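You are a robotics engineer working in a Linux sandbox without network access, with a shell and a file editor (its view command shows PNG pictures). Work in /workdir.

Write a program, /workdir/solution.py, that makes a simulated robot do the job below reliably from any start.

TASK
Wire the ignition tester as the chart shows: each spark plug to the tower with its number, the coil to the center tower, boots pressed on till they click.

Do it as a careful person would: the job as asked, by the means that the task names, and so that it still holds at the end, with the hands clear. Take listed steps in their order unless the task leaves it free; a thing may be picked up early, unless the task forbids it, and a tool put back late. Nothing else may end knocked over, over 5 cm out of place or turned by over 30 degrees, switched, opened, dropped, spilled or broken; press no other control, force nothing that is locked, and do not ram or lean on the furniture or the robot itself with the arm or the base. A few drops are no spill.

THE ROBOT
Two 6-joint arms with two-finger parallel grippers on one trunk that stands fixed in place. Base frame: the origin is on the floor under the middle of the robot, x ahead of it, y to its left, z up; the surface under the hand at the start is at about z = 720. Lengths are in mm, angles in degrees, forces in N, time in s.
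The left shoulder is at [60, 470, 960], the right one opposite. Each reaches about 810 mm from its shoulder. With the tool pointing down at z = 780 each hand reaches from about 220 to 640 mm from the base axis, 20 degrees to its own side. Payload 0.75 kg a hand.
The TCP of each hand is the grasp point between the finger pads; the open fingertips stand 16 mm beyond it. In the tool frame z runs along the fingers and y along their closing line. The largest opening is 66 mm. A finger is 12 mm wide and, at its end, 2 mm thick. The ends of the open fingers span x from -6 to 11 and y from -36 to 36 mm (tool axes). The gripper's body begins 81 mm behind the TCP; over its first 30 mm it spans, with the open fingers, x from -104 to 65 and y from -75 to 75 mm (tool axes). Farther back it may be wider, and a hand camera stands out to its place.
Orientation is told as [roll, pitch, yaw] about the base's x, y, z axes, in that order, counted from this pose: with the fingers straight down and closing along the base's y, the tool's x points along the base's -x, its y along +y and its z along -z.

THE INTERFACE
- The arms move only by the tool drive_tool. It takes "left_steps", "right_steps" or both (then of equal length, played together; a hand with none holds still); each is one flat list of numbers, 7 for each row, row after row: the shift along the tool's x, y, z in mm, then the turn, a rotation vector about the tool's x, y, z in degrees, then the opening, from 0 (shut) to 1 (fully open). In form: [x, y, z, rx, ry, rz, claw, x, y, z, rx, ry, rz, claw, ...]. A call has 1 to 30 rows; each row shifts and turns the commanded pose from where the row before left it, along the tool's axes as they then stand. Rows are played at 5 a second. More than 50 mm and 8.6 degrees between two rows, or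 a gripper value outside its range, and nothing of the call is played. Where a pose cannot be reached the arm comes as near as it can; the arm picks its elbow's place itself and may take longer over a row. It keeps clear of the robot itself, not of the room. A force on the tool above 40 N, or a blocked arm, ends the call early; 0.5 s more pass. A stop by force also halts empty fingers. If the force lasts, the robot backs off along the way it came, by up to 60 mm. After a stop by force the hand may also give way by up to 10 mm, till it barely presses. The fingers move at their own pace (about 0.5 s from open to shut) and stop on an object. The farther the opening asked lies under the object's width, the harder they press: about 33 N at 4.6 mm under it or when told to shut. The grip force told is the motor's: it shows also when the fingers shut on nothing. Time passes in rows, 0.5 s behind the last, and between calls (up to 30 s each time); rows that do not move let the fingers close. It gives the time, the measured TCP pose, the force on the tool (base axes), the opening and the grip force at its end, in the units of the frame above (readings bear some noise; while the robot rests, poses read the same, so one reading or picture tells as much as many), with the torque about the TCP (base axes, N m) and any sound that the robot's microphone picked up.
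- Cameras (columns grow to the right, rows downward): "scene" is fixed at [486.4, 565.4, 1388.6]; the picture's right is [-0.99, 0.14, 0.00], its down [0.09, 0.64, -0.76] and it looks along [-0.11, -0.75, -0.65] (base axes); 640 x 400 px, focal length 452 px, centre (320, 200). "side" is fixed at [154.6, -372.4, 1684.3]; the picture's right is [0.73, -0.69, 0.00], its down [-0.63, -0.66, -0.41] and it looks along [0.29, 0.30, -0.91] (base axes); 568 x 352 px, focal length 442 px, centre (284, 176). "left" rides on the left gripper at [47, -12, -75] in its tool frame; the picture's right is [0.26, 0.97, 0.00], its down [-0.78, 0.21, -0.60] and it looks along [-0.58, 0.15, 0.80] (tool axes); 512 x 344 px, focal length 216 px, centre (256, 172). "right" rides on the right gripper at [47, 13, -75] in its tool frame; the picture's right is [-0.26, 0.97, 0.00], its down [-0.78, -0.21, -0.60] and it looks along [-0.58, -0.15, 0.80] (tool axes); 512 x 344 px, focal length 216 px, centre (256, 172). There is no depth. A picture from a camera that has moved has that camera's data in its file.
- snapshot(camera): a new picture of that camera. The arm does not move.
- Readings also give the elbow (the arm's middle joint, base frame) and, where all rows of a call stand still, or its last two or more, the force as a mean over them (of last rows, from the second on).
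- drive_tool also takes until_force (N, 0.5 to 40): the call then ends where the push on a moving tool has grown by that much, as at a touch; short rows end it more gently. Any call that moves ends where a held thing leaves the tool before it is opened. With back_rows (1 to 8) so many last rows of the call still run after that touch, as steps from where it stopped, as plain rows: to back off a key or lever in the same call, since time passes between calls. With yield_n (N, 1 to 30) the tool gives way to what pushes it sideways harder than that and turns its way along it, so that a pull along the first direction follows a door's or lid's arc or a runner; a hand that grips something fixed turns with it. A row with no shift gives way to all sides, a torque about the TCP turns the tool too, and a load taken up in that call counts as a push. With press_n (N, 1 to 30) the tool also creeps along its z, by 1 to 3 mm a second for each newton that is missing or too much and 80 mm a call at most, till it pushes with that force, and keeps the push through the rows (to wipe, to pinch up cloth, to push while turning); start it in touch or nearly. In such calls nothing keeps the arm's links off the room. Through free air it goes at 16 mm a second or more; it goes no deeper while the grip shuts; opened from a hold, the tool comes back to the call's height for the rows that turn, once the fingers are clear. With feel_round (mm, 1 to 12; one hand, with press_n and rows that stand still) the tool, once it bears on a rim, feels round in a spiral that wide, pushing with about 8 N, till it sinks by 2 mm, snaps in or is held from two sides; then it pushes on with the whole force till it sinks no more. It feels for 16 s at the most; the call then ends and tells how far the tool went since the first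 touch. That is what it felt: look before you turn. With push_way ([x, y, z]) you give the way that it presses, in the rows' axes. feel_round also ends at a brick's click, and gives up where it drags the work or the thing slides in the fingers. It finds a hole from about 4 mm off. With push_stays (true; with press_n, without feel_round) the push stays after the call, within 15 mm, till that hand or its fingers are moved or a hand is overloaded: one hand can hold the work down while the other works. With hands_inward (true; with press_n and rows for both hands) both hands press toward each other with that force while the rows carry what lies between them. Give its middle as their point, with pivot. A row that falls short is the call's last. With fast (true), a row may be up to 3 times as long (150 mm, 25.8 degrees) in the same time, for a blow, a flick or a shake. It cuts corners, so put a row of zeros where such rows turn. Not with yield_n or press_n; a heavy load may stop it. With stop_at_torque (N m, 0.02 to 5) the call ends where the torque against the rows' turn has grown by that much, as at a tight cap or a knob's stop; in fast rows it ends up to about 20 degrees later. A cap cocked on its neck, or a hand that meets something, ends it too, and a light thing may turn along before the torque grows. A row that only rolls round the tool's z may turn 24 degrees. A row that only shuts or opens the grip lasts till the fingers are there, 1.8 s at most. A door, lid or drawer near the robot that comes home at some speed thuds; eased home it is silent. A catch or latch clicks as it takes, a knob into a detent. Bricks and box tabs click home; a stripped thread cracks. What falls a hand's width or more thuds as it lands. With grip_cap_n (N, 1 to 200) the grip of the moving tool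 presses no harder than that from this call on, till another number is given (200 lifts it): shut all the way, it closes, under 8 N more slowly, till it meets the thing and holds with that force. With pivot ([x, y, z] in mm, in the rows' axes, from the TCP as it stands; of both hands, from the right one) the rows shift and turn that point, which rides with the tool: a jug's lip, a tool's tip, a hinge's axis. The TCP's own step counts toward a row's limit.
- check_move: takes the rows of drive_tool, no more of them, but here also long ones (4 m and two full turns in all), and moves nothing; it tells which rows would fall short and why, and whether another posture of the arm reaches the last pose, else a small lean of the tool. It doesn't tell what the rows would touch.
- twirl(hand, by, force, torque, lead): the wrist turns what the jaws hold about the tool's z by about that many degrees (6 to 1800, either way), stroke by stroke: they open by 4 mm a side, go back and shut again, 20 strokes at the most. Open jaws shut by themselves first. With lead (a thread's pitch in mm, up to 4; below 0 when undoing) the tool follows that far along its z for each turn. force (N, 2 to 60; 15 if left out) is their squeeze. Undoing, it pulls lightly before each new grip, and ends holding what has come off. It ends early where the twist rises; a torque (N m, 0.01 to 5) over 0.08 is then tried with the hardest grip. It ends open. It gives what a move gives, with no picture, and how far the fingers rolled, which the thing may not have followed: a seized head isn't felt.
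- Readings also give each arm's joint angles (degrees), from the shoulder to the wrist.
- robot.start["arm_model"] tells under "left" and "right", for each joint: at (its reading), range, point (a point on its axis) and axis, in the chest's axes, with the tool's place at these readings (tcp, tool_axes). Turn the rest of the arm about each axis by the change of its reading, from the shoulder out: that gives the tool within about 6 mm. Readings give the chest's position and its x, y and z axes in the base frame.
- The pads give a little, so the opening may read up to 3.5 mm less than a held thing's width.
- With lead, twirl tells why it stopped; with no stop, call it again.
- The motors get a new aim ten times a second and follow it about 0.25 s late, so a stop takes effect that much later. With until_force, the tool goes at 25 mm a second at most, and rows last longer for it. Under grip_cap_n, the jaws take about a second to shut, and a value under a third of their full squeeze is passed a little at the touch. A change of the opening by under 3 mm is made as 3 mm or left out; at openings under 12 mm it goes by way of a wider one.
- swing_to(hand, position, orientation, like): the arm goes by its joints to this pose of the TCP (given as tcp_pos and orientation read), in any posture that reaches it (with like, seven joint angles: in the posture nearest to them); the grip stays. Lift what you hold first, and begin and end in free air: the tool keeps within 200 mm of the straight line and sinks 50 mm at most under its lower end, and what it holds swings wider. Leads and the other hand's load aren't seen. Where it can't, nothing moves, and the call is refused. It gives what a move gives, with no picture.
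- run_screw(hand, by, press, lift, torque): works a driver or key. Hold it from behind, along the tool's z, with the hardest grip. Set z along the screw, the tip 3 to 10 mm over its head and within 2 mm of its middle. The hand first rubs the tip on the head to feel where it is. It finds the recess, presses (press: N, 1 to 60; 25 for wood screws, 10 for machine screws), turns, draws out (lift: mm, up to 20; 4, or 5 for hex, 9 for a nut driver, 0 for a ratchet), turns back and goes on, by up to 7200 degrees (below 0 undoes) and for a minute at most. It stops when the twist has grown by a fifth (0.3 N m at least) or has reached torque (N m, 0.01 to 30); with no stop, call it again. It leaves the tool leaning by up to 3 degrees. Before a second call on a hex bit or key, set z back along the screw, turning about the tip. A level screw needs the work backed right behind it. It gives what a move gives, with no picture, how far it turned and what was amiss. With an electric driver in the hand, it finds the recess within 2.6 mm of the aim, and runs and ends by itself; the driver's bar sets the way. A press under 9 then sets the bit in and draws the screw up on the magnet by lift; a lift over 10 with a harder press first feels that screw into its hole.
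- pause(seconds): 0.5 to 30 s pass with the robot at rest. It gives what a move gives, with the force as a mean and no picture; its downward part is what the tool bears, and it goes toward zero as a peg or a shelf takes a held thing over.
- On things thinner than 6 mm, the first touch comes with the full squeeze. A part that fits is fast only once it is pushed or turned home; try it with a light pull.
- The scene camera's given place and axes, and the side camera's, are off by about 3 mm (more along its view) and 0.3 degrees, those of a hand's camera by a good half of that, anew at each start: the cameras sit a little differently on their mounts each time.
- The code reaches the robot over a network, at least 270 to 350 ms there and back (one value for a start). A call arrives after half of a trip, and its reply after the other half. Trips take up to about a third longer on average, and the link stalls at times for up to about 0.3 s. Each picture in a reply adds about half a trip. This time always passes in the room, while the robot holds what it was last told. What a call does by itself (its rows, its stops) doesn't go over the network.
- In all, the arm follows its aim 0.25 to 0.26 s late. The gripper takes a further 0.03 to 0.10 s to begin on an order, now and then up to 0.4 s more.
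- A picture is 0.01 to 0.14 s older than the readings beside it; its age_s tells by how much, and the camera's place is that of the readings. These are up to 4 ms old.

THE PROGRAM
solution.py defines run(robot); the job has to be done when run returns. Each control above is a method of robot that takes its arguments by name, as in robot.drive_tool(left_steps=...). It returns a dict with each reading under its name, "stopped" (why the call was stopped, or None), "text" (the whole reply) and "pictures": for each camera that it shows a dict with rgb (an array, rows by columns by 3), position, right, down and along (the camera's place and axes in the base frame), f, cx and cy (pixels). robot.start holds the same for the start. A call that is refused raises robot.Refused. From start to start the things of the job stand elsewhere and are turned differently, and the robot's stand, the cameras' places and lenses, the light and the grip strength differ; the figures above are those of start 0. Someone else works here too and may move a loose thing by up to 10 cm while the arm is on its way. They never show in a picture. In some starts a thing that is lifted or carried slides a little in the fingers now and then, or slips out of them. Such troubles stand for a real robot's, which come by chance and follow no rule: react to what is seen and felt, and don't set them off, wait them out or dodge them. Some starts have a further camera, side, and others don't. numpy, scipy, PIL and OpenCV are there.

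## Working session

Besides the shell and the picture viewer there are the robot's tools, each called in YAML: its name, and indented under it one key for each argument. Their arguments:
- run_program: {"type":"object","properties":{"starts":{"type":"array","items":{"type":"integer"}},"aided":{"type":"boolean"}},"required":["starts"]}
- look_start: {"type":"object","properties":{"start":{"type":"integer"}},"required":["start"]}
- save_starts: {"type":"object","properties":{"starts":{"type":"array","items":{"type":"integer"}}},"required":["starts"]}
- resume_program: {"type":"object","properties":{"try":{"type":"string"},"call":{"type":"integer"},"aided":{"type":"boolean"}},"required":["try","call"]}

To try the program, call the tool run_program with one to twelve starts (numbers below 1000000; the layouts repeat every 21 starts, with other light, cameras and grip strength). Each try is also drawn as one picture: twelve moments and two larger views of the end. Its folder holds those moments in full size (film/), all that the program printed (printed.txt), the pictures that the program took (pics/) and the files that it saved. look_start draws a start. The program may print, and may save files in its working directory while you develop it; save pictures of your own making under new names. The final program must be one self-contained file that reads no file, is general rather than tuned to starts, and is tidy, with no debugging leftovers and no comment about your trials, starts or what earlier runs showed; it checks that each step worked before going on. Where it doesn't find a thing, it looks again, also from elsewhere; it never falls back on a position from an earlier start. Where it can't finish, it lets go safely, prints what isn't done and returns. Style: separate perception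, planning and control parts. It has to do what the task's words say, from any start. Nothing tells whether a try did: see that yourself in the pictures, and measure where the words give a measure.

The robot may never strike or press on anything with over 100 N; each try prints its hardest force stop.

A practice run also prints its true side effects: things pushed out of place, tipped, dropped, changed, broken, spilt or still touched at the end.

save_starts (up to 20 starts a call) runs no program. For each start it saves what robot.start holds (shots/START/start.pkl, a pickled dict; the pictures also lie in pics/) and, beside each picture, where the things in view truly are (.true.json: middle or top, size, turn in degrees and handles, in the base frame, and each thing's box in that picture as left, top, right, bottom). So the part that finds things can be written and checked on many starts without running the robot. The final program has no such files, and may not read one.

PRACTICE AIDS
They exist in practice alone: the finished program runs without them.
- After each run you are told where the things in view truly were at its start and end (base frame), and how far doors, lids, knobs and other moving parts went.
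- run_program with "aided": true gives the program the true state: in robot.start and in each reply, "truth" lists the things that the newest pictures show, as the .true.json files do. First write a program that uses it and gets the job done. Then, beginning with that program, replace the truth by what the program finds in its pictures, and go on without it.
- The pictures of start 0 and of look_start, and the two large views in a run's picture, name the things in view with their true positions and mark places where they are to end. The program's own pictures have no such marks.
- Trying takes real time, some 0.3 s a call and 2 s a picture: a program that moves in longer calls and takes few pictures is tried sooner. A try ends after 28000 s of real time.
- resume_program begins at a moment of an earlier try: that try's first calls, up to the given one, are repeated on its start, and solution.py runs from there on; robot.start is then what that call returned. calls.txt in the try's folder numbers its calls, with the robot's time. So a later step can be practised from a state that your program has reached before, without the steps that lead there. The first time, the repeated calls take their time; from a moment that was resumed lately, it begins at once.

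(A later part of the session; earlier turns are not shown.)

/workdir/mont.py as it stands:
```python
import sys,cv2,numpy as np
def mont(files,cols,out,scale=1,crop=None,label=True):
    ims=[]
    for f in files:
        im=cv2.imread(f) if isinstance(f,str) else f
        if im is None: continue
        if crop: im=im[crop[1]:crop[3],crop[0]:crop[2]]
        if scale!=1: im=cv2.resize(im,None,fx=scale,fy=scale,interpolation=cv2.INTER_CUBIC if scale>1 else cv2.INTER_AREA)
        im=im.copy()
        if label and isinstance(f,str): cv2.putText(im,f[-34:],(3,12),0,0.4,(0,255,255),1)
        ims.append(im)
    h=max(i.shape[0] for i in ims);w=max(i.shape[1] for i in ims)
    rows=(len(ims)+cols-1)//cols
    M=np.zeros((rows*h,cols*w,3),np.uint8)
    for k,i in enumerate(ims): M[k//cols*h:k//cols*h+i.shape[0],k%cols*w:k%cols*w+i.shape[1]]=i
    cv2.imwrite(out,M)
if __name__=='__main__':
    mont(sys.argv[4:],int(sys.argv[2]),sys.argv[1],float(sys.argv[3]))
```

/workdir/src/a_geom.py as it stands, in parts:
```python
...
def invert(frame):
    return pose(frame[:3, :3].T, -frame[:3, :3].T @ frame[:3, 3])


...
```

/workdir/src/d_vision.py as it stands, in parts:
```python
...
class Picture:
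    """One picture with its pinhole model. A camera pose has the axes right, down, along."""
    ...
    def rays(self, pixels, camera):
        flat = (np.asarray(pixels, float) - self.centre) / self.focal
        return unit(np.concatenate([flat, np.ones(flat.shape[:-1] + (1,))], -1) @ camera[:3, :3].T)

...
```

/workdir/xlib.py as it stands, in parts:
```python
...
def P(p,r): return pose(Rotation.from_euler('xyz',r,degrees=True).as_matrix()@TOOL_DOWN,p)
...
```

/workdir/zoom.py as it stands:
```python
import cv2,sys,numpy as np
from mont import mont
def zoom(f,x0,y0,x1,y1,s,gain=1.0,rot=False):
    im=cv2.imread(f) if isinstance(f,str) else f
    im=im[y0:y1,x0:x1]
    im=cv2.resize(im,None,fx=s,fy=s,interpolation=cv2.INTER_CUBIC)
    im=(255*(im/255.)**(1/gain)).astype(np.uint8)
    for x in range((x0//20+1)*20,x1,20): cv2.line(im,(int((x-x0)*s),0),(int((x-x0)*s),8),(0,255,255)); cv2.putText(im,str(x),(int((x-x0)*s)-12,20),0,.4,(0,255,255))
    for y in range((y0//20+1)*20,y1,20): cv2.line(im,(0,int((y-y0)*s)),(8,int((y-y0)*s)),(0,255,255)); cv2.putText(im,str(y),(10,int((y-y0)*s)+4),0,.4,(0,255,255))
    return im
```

run_program:
  starts: [3,10,7]
  aided: true

```text
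start 3: the program ran to its end; ended at 258 s after 202 calls; force stops 0; side effects: none; picture: runs/004_start3/film.png
truly, at the start (base frame, mm): plug lead middle [324.0, -56.0, 725.0]; lead boot middle [321.0, 168.0, 729.0], turned 1.0 degrees; lead boot middle [325.0, -280.0, 729.0], turned 1.0 degrees; plug lead middle [372.0, -65.0, 725.0]; lead boot middle [366.0, 159.0, 729.0], turned 1.0 degrees; lead boot middle [374.0, -289.0, 729.0], turned 1.0 degrees; plug lead middle [404.0, -119.0, 725.0]; lead boot middle [400.0, 105.0, 729.0], turned 1.0 degrees; lead boot middle [408.0, -343.0, 729.0], turned 1.0 degrees; plug lead middle [442.0, -67.0, 725.0]; lead boot middle [438.0, 157.0, 729.0], turned 1.0 degrees; lead boot middle [448.0, -291.0, 729.0], turned 1.0 degrees; coil lead middle [524.0, 199.0, 816.0]; lead boot middle [515.0, 133.0, 865.0], turned -89.0 degrees; lead boot middle [399.0, 226.0, 729.0], turned -90.0 degrees; green-banded pushrod middle [506.0, -504.0, 809.0], turned -89.0 degrees
truly, at the end (base frame, mm): plug lead middle [324.0, -56.0, 725.0]; lead boot middle [321.0, 168.0, 729.0], turned 1.0 degrees; lead boot middle [325.0, -280.0, 729.0], turned 1.0 degrees; plug lead middle [372.0, -65.0, 725.0]; lead boot middle [366.0, 159.0, 729.0], turned 1.0 degrees; lead boot middle [374.0, -289.0, 729.0], turned 1.0 degrees; plug lead middle [404.0, -119.0, 725.0]; lead boot middle [400.0, 105.0, 729.0], turned 1.0 degrees; lead boot middle [408.0, -343.0, 729.0], turned 1.0 degrees; plug lead middle [442.0, -67.0, 725.0]; lead boot middle [438.0, 157.0, 729.0], turned 1.0 degrees; lead boot middle [448.0, -291.0, 729.0], turned 1.0 degrees; coil lead middle [524.0, 199.0, 816.0]; lead boot middle [515.0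, 133.0, 865.0], turned -89.0 degrees; lead boot middle [399.0, 226.0, 729.0], turned -90.0 degrees; green-banded pushrod middle [506.0, -504.0, 809.0], turned -89.0 degrees
0 [ 60.6  40.   73.9 -61.4  50.4  92.7]
1 [ 56.2  51.5  52.4 -53.8  70.9  93.4]
2 [ 53.1  57.6  38.2 -47.3  70.5  80.2]
4 [ 58.1  54.4  46.8 -52.4  66.1  84.8]
5 [ 48.   35.8  92.3 -68.2  42.1 105.5]
6 [ 44.4  32.8  98.2 -74.5  44.  113.7]
7 [ 37.1  25.1 112.8 -94.4  27.8 121.3]
8 [ 36.4  28.1 111.3 -87.6  41.7 127.3]
9 [ 56.7  36.7  75.3 -46.7  40.6  71.1]
10 [ 53.9  40.7  72.1 -59.   49.8  89.5]
11 [ 53.5  51.8  49.5 -51.6  62.6  82.4]
12 [ 53.5  50.3  54.9 -50.7  40.9  68.6]
13 [ 56.3  48.6  55.  -48.   59.4  79.4]
14 [ 43.3  31.3 101.5 -85.8  22.4 106.3]
15 [  41.5   29.1  109.2 -101.8   29.9  127.6]
16 [  34.9   23.6  115.  -102.3   22.4  123.4]
17 [ 36.7  27.7 109.6 -79.8  43.  122.4]
18 [  45.1   30.4   88.3 -155.2  -14.7  150.1]
19 [ 48.9  32.7  88.5 -71.9  23.6  87.6]
20 [40.9 36.2 79.7  2.3 14.5 -2.7]
21 [45.1 44.4 64.2 -5.3 20.2  6.2]
22 [ 48.   37.4  77.4 -37.   20.8  46. ]
23 [  39.4   28.7  104.2 -100.    11.8  110. ]
24 [ 22.7  26.6 109.8 -80.  -24.3  58.9]
   posture off [  25.8   12.6  116.7 -116.4    0.4  117.1] [  25.93   11.52  117.44 -132.24    1.26  132.98]
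25 [ 26.2  22.8 119.7   3.5 -15.   -2.1]
   posture off [ 26.   10.  116.8  -7.9   2.8   9.1] [ 25.93   9.17 116.09 -18.11   2.99  18.82]
unreachable [431.92 -44.69 930.5 ]
unreachable [447.17 -20.75 949.64]

start 10: the program ran to its end; ended at 273 s after 210 calls; force stops 0; side effects: none; picture: runs/004_start10/film.png
truly, at the start (base frame, mm): plug lead middle [357.0, -192.0, 725.0]; lead boot middle [370.0, 32.0, 729.0], turned -3.0 degrees; lead boot middle [332.0, -414.0, 729.0], turned -8.0 degrees; plug lead middle [385.0, -131.0, 725.0]; lead boot middle [404.0, 92.0, 729.0], turned -5.0 degrees; lead boot middle [363.0, -354.0, 729.0], turned -5.0 degrees; plug lead middle [407.0, -243.0, 725.0]; lead boot middle [427.0, -20.0, 729.0], turned -5.0 degrees; lead boot middle [387.0, -466.0, 729.0], turned -5.0 degrees; plug lead middle [466.0, -143.0, 725.0]; lead boot middle [488.0, 80.0, 729.0], turned -5.0 degrees; lead boot middle [446.0, -366.0, 729.0], turned -5.0 degrees; coil lead middle [565.0, 113.0, 816.0]; lead boot middle [549.0, 49.0, 865.0], turned -95.0 degrees; lead boot middle [444.0, 154.0, 729.0], turned -97.0 degrees; green-banded pushrod middle [469.0, -583.0, 809.0], turned -95.0 degrees
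truly, at the end (base frame, mm): plug lead middle [357.0, -192.0, 725.0]; lead boot middle [370.0, 32.0, 729.0], turned -3.0 degrees; lead boot middle [332.0, -414.0, 729.0], turned -8.0 degrees; plug lead middle [385.0, -131.0, 725.0]; lead boot middle [404.0, 92.0, 729.0], turned -5.0 degrees; lead boot middle [363.0, -354.0, 729.0], turned -5.0 degrees; plug lead middle [407.0, -243.0, 725.0]; lead boot middle [427.0, -20.0, 729.0], turned -5.0 degrees; lead boot middle [387.0, -466.0, 729.0], turned -5.0 degrees; plug lead middle [466.0, -143.0, 725.0]; lead boot middle [488.0, 80.0, 729.0], turned -5.0 degrees; lead boot middle [446.0, -366.0, 729.0], turned -5.0 degrees; coil lead middle [565.0, 113.0, 816.0]; lead boot middle [549.0, 49.0, 865.0], turned -95.0 degrees; lead boot middle [444.0, 154.0, 729.0], turned -97.0 degrees; green-banded pushrod middle [469.0, -583.0, 809.0], turned -95.0 degrees
0 [ 51.4  27.5  95.6 -70.8  33.7  95.3]
1 [ 47.7  35.6  78.4 -53.4  56.   92.9]
2 [ 47.7  42.   68.5 -55.3  59.2  92.6]
3 [ 48.7  45.7  60.  -49.2  53.7  77.9]
4 [ 52.2  44.4  64.8 -56.3  63.6  94.7]
5 [ 43.6  34.2  94.3 -63.7  52.4 112.5]
6 [ 34.8  25.  114.6 -94.3  33.3 125.5]
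7 [ 31.6  24.3 117.6 -93.   37.8 130.3]
8 [  21.4   18.5  129.4 -126.6   30.   149.2]
9 [ 53.6  33.5  84.3 -56.6  47.3  91. ]
10 [ 42.6  27.5  92.7 -53.5  31.7  75.8]
11 [ 46.5  39.   77.  -63.3  48.3  94.5]
12 [ 51.   56.1  42.3 -49.6  69.7  83.7]
13 [ 50.4  39.   73.5 -56.6  51.4  88.8]
14 [ 39.9  29.3 106.5 -86.4  37.5 120.3]
15 [  32.4   23.8  119.7 -118.4   28.2  140.9]
16 [  27.8   20.   122.1 -104.4   27.8  130.9]
17 [  23.1   18.7  124.9 -102.7   29.8  132.3]
18 [ 46.9  25.2 100.5 -82.7  18.9  96.1]
   posture off [  33.3   24.1  102.2 -101.9   -5.    97.8] [ 33.48  24.41 102.88 -94.23  -4.54  90.76]
19 [  33.3   24.1  102.2 -101.9   -5.    97.8]
20 [ 34.2  28.9  93.8 -29.4   5.6  31. ]
21 [ 39.6  36.5  79.6 -16.3  14.   18.9]
22 [ 43.8  29.8  92.3 -66.1  21.8  81.1]
23 [ 22.4  24.3 114.6 -57.5 -16.3  44.8]
24 [ 14.7  23.3 120.4 -56.  -24.5  37.4]
25 [  8.9  19.5 120.3 -84.1 -21.6  61.6]

start 7: the program ran to its end; ended at 272 s after 204 calls; force stops 0; side effects: none; picture: runs/004_start7/film.png
truly, at the start (base frame, mm): plug lead middle [330.0, -108.0, 725.0]; lead boot middle [325.0, 116.0, 729.0], turned 1.0 degrees; lead boot middle [333.0, -332.0, 729.0], turned 1.0 degrees; plug lead middle [351.0, -26.0, 725.0]; lead boot middle [333.0, 197.0, 729.0], turned 4.0 degrees; lead boot middle [366.0, -250.0, 729.0], turned 4.0 degrees; plug lead middle [411.0, -109.0, 725.0]; lead boot middle [380.0, 112.0, 729.0], turned 10.0 degrees; lead boot middle [432.0, -332.0, 729.0], turned 5.0 degrees; plug lead middle [434.0, -33.0, 725.0]; lead boot middle [439.0, 190.0, 729.0], turned -6.0 degrees; lead boot middle [456.0, -256.0, 729.0], turned 8.0 degrees; coil lead middle [516.0, 220.0, 816.0]; lead boot middle [510.0, 154.0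, 865.0], turned -87.0 degrees; lead boot middle [392.0, 243.0, 729.0], turned -89.0 degrees; dented float middle [460.0, 452.0, 730.0], turned -87.0 degrees
truly, at the end (base frame, mm): plug lead middle [330.0, -108.0, 725.0]; lead boot middle [325.0, 116.0, 729.0], turned 1.0 degrees; lead boot middle [333.0, -332.0, 729.0], turned 1.0 degrees; plug lead middle [351.0, -26.0, 725.0]; lead boot middle [333.0, 197.0, 729.0], turned 4.0 degrees; lead boot middle [366.0, -250.0, 729.0], turned 4.0 degrees; plug lead middle [411.0, -109.0, 725.0]; lead boot middle [380.0, 112.0, 729.0], turned 10.0 degrees; lead boot middle [432.0, -332.0, 729.0], turned 5.0 degrees; plug lead middle [434.0, -33.0, 725.0]; lead boot middle [439.0, 190.0, 729.0], turned -6.0 degrees; lead boot middle [456.0, -256.0, 729.0], turned 8.0 degrees; coil lead middle [516.0, 220.0, 816.0]; lead boot middle [510.0, 154.0, 865.0], turned -87.0 degrees; lead boot middle [392.0, 243.0, 729.0], turned -89.0 degrees; green-banded pushrod middle [521.0, -483.0, 809.0], turned -87.0 degrees
0 [ 62.3  52.3  51.4 -54.8  68.6  91.5]
1 [ 55.6  48.2  57.  -52.8  60.9  86. ]
2 [ 52.3  51.3  47.3 -41.7  58.4  68.7]
4 [ 57.6  51.8  51.3 -52.3  55.9  79.4]
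5 [ 41.3  30.6 100.6 -84.9  14.6  98. ]
6 [ 44.1  32.7  95.8 -67.4  38.  102.3]
7 [ 42.9  33.9  96.4 -69.1  47.9 113.4]
8 [ 23.2  22.5 117.   22.7  -7.9 -18.8]
   posture off [ 23.2  13.2 114.2 -21.8   7.3  25. ] [ 23.18  12.01 113.93 -27.12   7.48  30.05]
9 [ 61.6  44.1  63.7 -54.4  57.7  87.7]
10 [ 55.4  43.7  66.7 -57.8  52.3  88. ]
11 [ 54.9  54.5  44.8 -51.3  64.6  81.7]
12 [ 54.9  56.9  42.9 -48.8  47.1  67.4]
13 [ 57.7  51.2  53.6 -55.3  55.9  82.8]
14 [ 48.8  37.   92.2 -78.9  37.1 109.8]
15 [ 45.9  34.9  98.5 -83.6  40.  118.3]
16 [ 42.2  33.1  96.6 -64.1  46.7 109.3]
17 [ 36.3  28.1 111.5 -94.   37.1 128.4]
18 [ 50.7  32.   85.2 -21.6  16.1  26.4]
19 [ 45.6  34.   85.2 -35.3  12.2  40.4]
20 [ 47.   41.1  72.6 -46.6  21.8  57.3]
21 [ 50.7  48.7  57.4 -32.8  27.3  41.6]
22 [46.  38.3 75.8  6.  14.8 -7.1]
   posture off [ 36.3  30.6 102.    1.4  -4.   -0.8] [ 36.4   30.98 102.09   9.79  -4.14  -9.19]
23 [ 36.3  30.6 102.    1.4  -4.   -0.8]
   posture off [ 31.2  27.  105.3  81.5   2.9 -83.8] [ 31.21  27.41 105.85  94.01   2.82 -96.64]
24 [ 31.2  27.  105.3  81.5   2.9 -83.8]
   posture off [ 26.2  16.  111.6  63.2   4.7 -66.1] [ 26.12  14.88 112.25  72.57   3.99 -75.53]
25 [  26.3   24.   114.5  160.1   10.9 -163.2]
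unreachable [411.8   18.31 938.25]
```

```bash
cd /workdir; cat > t2.py <<'E'
from xlib import *
from zoom import *
H=np.load('runs/004_start3/hyst.npy')
for h in H[::2]: print('%5.1f'%h[-1],'%5.2f'%(h[0]-H[0,0]),'cmd-meas',h[:6]-(h[6:12]+h[12:18])/2,'F',h[18:21])
log=pickle.load(open('runs/004_start3/log.pkl','rb'))
print([l['st'][l['cam']+'_grip_width'] for l in log[:7]]); print(log[0]['st']['truth'].__class__)
mont([zoom(l['pic']['rgb'][:,:,::-1].copy(),0,60,512,344,1.9,2.2) for l in (log[0],log[1],log[2],log[5])],2,'v/a.png')
E
python3 t2.py
```

```text
 22.6  0.00 cmd-meas [ 0.12  0.18  0.05  0.24 -0.08 -0.  ] F [-3.3 -4.2  2.9]
 25.0  0.50 cmd-meas [0.13 0.27 0.28 0.33 0.17 0.1 ] F [1.5 1.  3.3]
 27.5  1.00 cmd-meas [ 0.12  0.1   0.42  0.35 -0.13  0.07] F [-2.4 -5.   2.1]
 30.0  1.50 cmd-meas [0.35 0.21 0.48 0.38 0.14 0.26] F [0.8 0.8 3.9]
 32.4  2.00 cmd-meas [ 0.15  0.03  0.3   0.19 -0.24  0.25] F [-2.8 -6.9  1.5]
 34.8  2.00 cmd-meas [-0.03 -0.19  0.35 -0.04 -0.43  0.22] F [-4.8 -9.3  1.4]
 37.4  1.50 cmd-meas [-0.25 -0.68  0.47 -0.33 -0.74  0.28] F [ -5.7 -11.9  -0.8]
 39.8  1.00 cmd-meas [-0.28 -1.19  0.23  0.07 -0.48  0.09] F [-0.5  1.3 -3.7]
 42.3  0.50 cmd-meas [-0.17 -1.65  0.24  0.14 -0.16  0.1 ] F [ 8.1 15.8 -4.9]
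 44.7  0.00 cmd-meas [-0.26 -1.83  0.14 -0.1  -0.45  0.12] F [-0.1  0.4 -5.9]
 47.2 -0.50 cmd-meas [-0.17 -2.    0.65 -0.45 -0.69  0.68] F [ 3.7  7.  -5.8]
 49.6 -1.00 cmd-meas [-0.16 -1.7   0.18 -0.08 -0.26 -0.01] F [ 5.3 11.  -5. ]
 52.0 -1.50 cmd-meas [-0.15 -1.82  0.1  -0.3  -0.58  0.16] F [ 0.9  2.6 -6.5]
 54.4 -2.00 cmd-meas [-0.08 -1.69 -0.09 -0.29 -0.22  0.27] F [ 3.6  6.4 -4.9]
 56.8 -2.50 cmd-meas [-0.15 -1.82  0.11 -0.09 -0.37  0.22] F [ 0.2  0.9 -5.8]
 59.2 -2.50 cmd-meas [ 0.03 -1.72  0.49  0.33 -0.35  0.23] F [ 8.7 15.7 -2.3]
 61.7 -2.00 cmd-meas [ 0.13 -1.19  0.59  0.29 -0.12  0.18] F [ 5.9  7.9 -0.7]
 64.2 -1.50 cmd-meas [ 0.05 -0.71  0.26  0.39  0.26 -0.14] F [ 3.8  6.5 -0.2]
 66.6 -1.00 cmd-meas [ 0.03 -0.23  0.47  0.34 -0.06  0.11] F [2.1 2.2 2.4]
 69.1 -0.50 cmd-meas [0.21 0.25 0.29 0.29 0.31 0.22] F [2.1 2.  3.4]
 71.5  0.00 cmd-meas [ 0.15 -0.    0.52  0.37 -0.    0.04] F [-1.8 -3.4  2.7]
[66.0, 39.9, 18.0, 0.0, 39.9, 18.0, 0.0]
<class 'list'>
```

View /workdir/v/a.png

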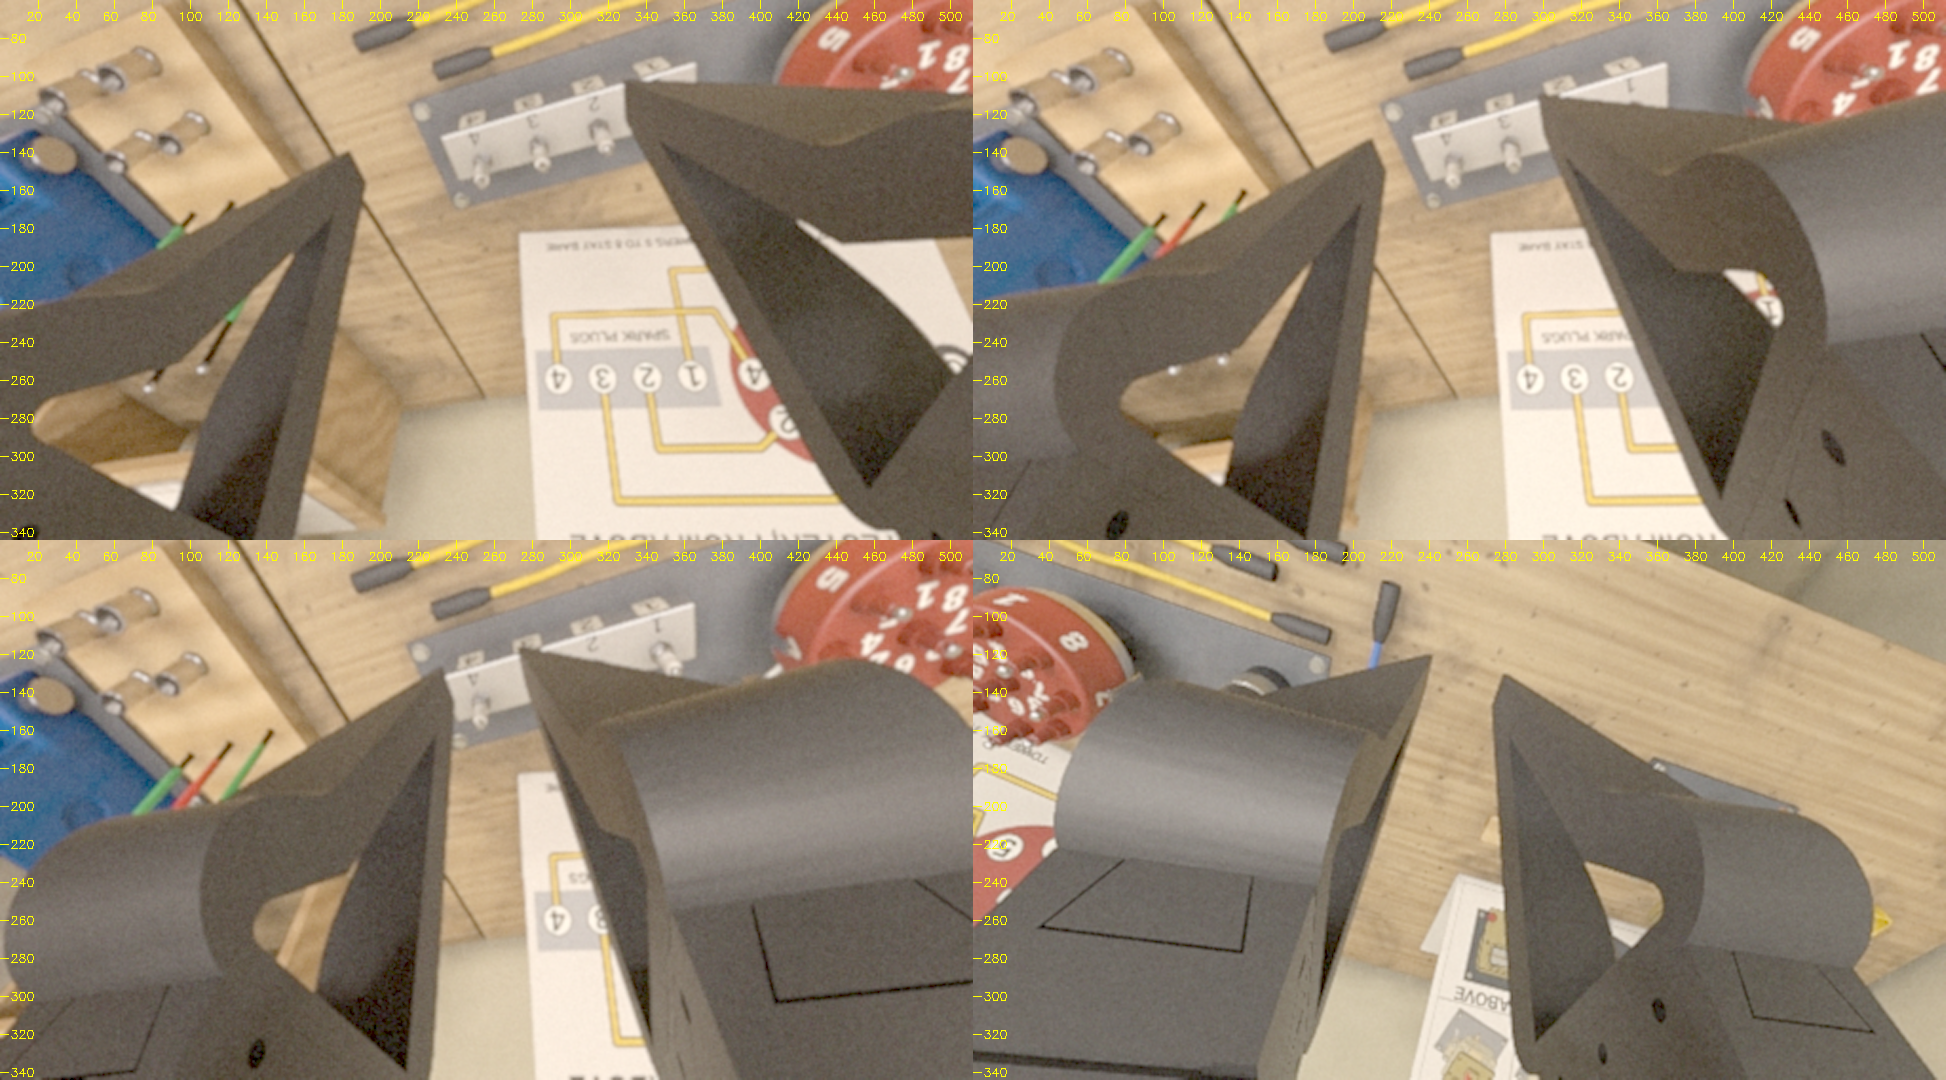

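```bash
cd /workdir; cat > t2.py <<'E'
from xlib import *
from zoom import *
log=pickle.load(open('runs/004_start10/log.pkl','rb'))
L=[l for l in log if l['tag']=='post']
mont([L[k]['pic']['rgb'][:220,:,::-1].copy() for k in (0,1,2,3,4,5,6,7,8,9,12,14,17,18,21,23,24,25)],3,'v/a.png',1.2)
E
python3 t2.py
```

```text
(no output)
```

View /workdir/v/a.png

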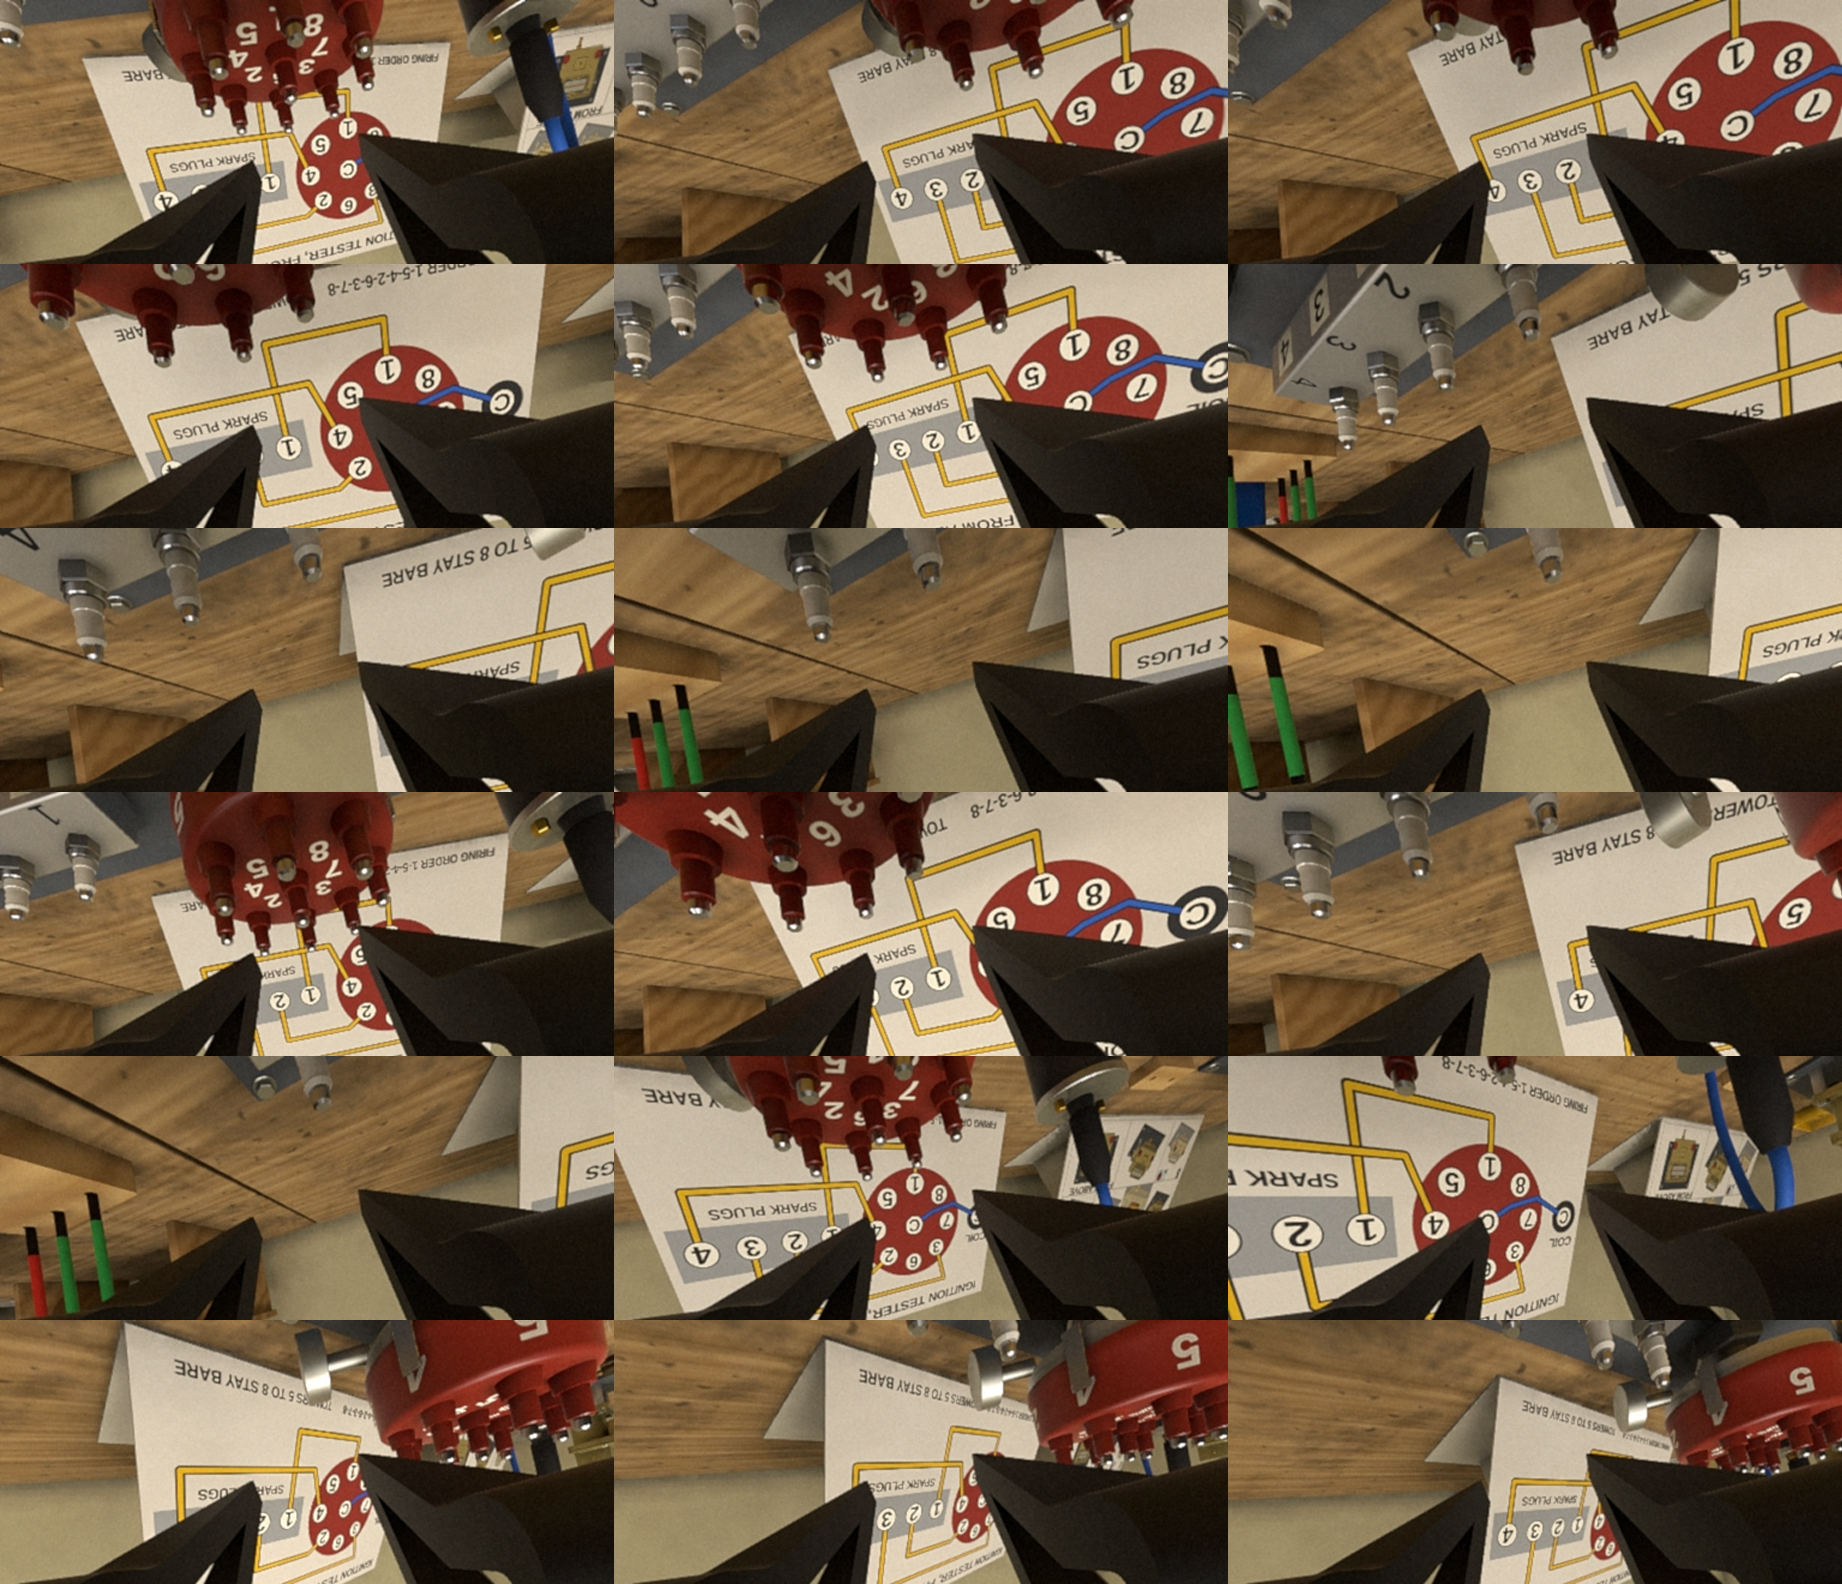

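```bash
cd /workdir; cat > t3.py <<'E'
from xlib import *
from d_vision import *
log=pickle.load(open('runs/004_start3/log.pkl','rb'))
l=log[0];pic=Picture(l['pic']);M=invert(P(l['st']['right_tcp_pos'],l['st']['right_orientation']))@pic.told;print(M)
def tri(px,sg):
    A=[];b=[]
    for u,w in zip(px,(66,39.9,18)):
        if u is None: continue
        r=pic.rays(np.array(u)-.5,M);Q=np.eye(3)-np.outer(r,r);A.append(Q);b.append(Q@(M[:3,3]-sg*EY*w/2))
    return np.linalg.lstsq(np.vstack(A),np.concatenate(b))[0]
for n,px,sg in [('A',[(329,103),(299,110),(273.5,116)],1),('B',[(330,121),(300,128),(275,134)],1),('C',[(440,137),(368,152),(303,167)],1),
 ('A-',[(183.5,140),(209,133),(231,128)],-1),('B-',[(191,158),(217,151),(239,145)],-1),('C-',[(72,220),(140,203),(197,191)],-1),
 ('hole',[(457,316),(394,322),(343,326)],1),('hole-',[(136,346),(177,342),(214,338)],-1),('cyl in top',[None,(392,140),(318,157)],1),('cyl in low',[None,(449,242),(352,255)],1),('cyl- in',[None,(43,265),(106,245)],-1),('holetip',[(348,134),(315,143),(286,150)],1)]:
    print(n,tri(px,sg))
for u in [(455,122),(512,150),(0,250),(30,212),(235,344),(345,344)]:
    r=pic.rays(np.array(u),M);print(u,[M[:3,3]+r*(z+75)/r[2] for z in (-45,-52,-60)])
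E
python3 t3.py; cd runs/003_start0/pics; python3 -c "
import sys; sys.path.insert(0,'/workdir')
from zoom import *
mont([zoom('022_scene.png',200,60,440,260,3,2.2),zoom('023_side.png',240,80,480,280,3,2.2),zoom('044_scene.png',200,100,440,300,3,2.2),zoom('045_side.png',140,0,380,200,3,2.2)],2,'/workdir/v/a.png')"
```

```text
[[ -0.26  -0.78  -0.58  47.44]
 [  0.97  -0.21  -0.15  13.05]
 [ -0.    -0.6    0.8  -74.16]
 [  0.     0.     0.     1.  ]]
A [ 9.45  2.24 16.88]
B [ 2.95  1.19 12.87]
C [ 22.24   6.96 -40.51]
A- [ 8.6  -0.03 17.94]
B- [ 1.83  2.23 11.82]
C- [ 27.35   7.2  -48.32]
hole [-14.9    8.73 -55.32]
hole- [-18.53  -7.2  -54.16]
cyl in top [ 27.31   8.79 -45.61]
cyl in low [ 20.75   9.42 -58.8 ]
cyl- in [ 27.23  -4.52 -56.66]
holetip [ 2.01  4.51 -0.2 ]
(455, 122) [array([ 27.08,  38.3 , -44.16]), array([ 31.83,  32.41, -51.16]), array([ 37.26,  25.68, -59.16])]
(512, 150) [array([ 19.38,  48.56, -44.16]), array([ 25.92,  40.28, -51.16]), array([ 33.41,  30.81, -59.16])]
(0, 250) [array([ 18.9 , -57.22, -44.16]), array([ 25.56, -40.82, -51.16]), array([ 33.17, -22.08, -59.16])]
(30, 212) [array([ 27.63, -39.12, -44.16]), array([ 32.25, -26.94, -51.16]), array([ 37.53, -13.03, -59.16])]
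(235, 344) [array([-61.14, -24.73, -44.16]), array([-35.81, -15.91, -51.16]), array([ -6.85,  -5.84, -59.16])]
(345, 344) [array([-73.4 ,  20.91, -44.16]), array([-45.21,  19.08, -51.16]), array([-12.98,  16.98, -59.16])]
```

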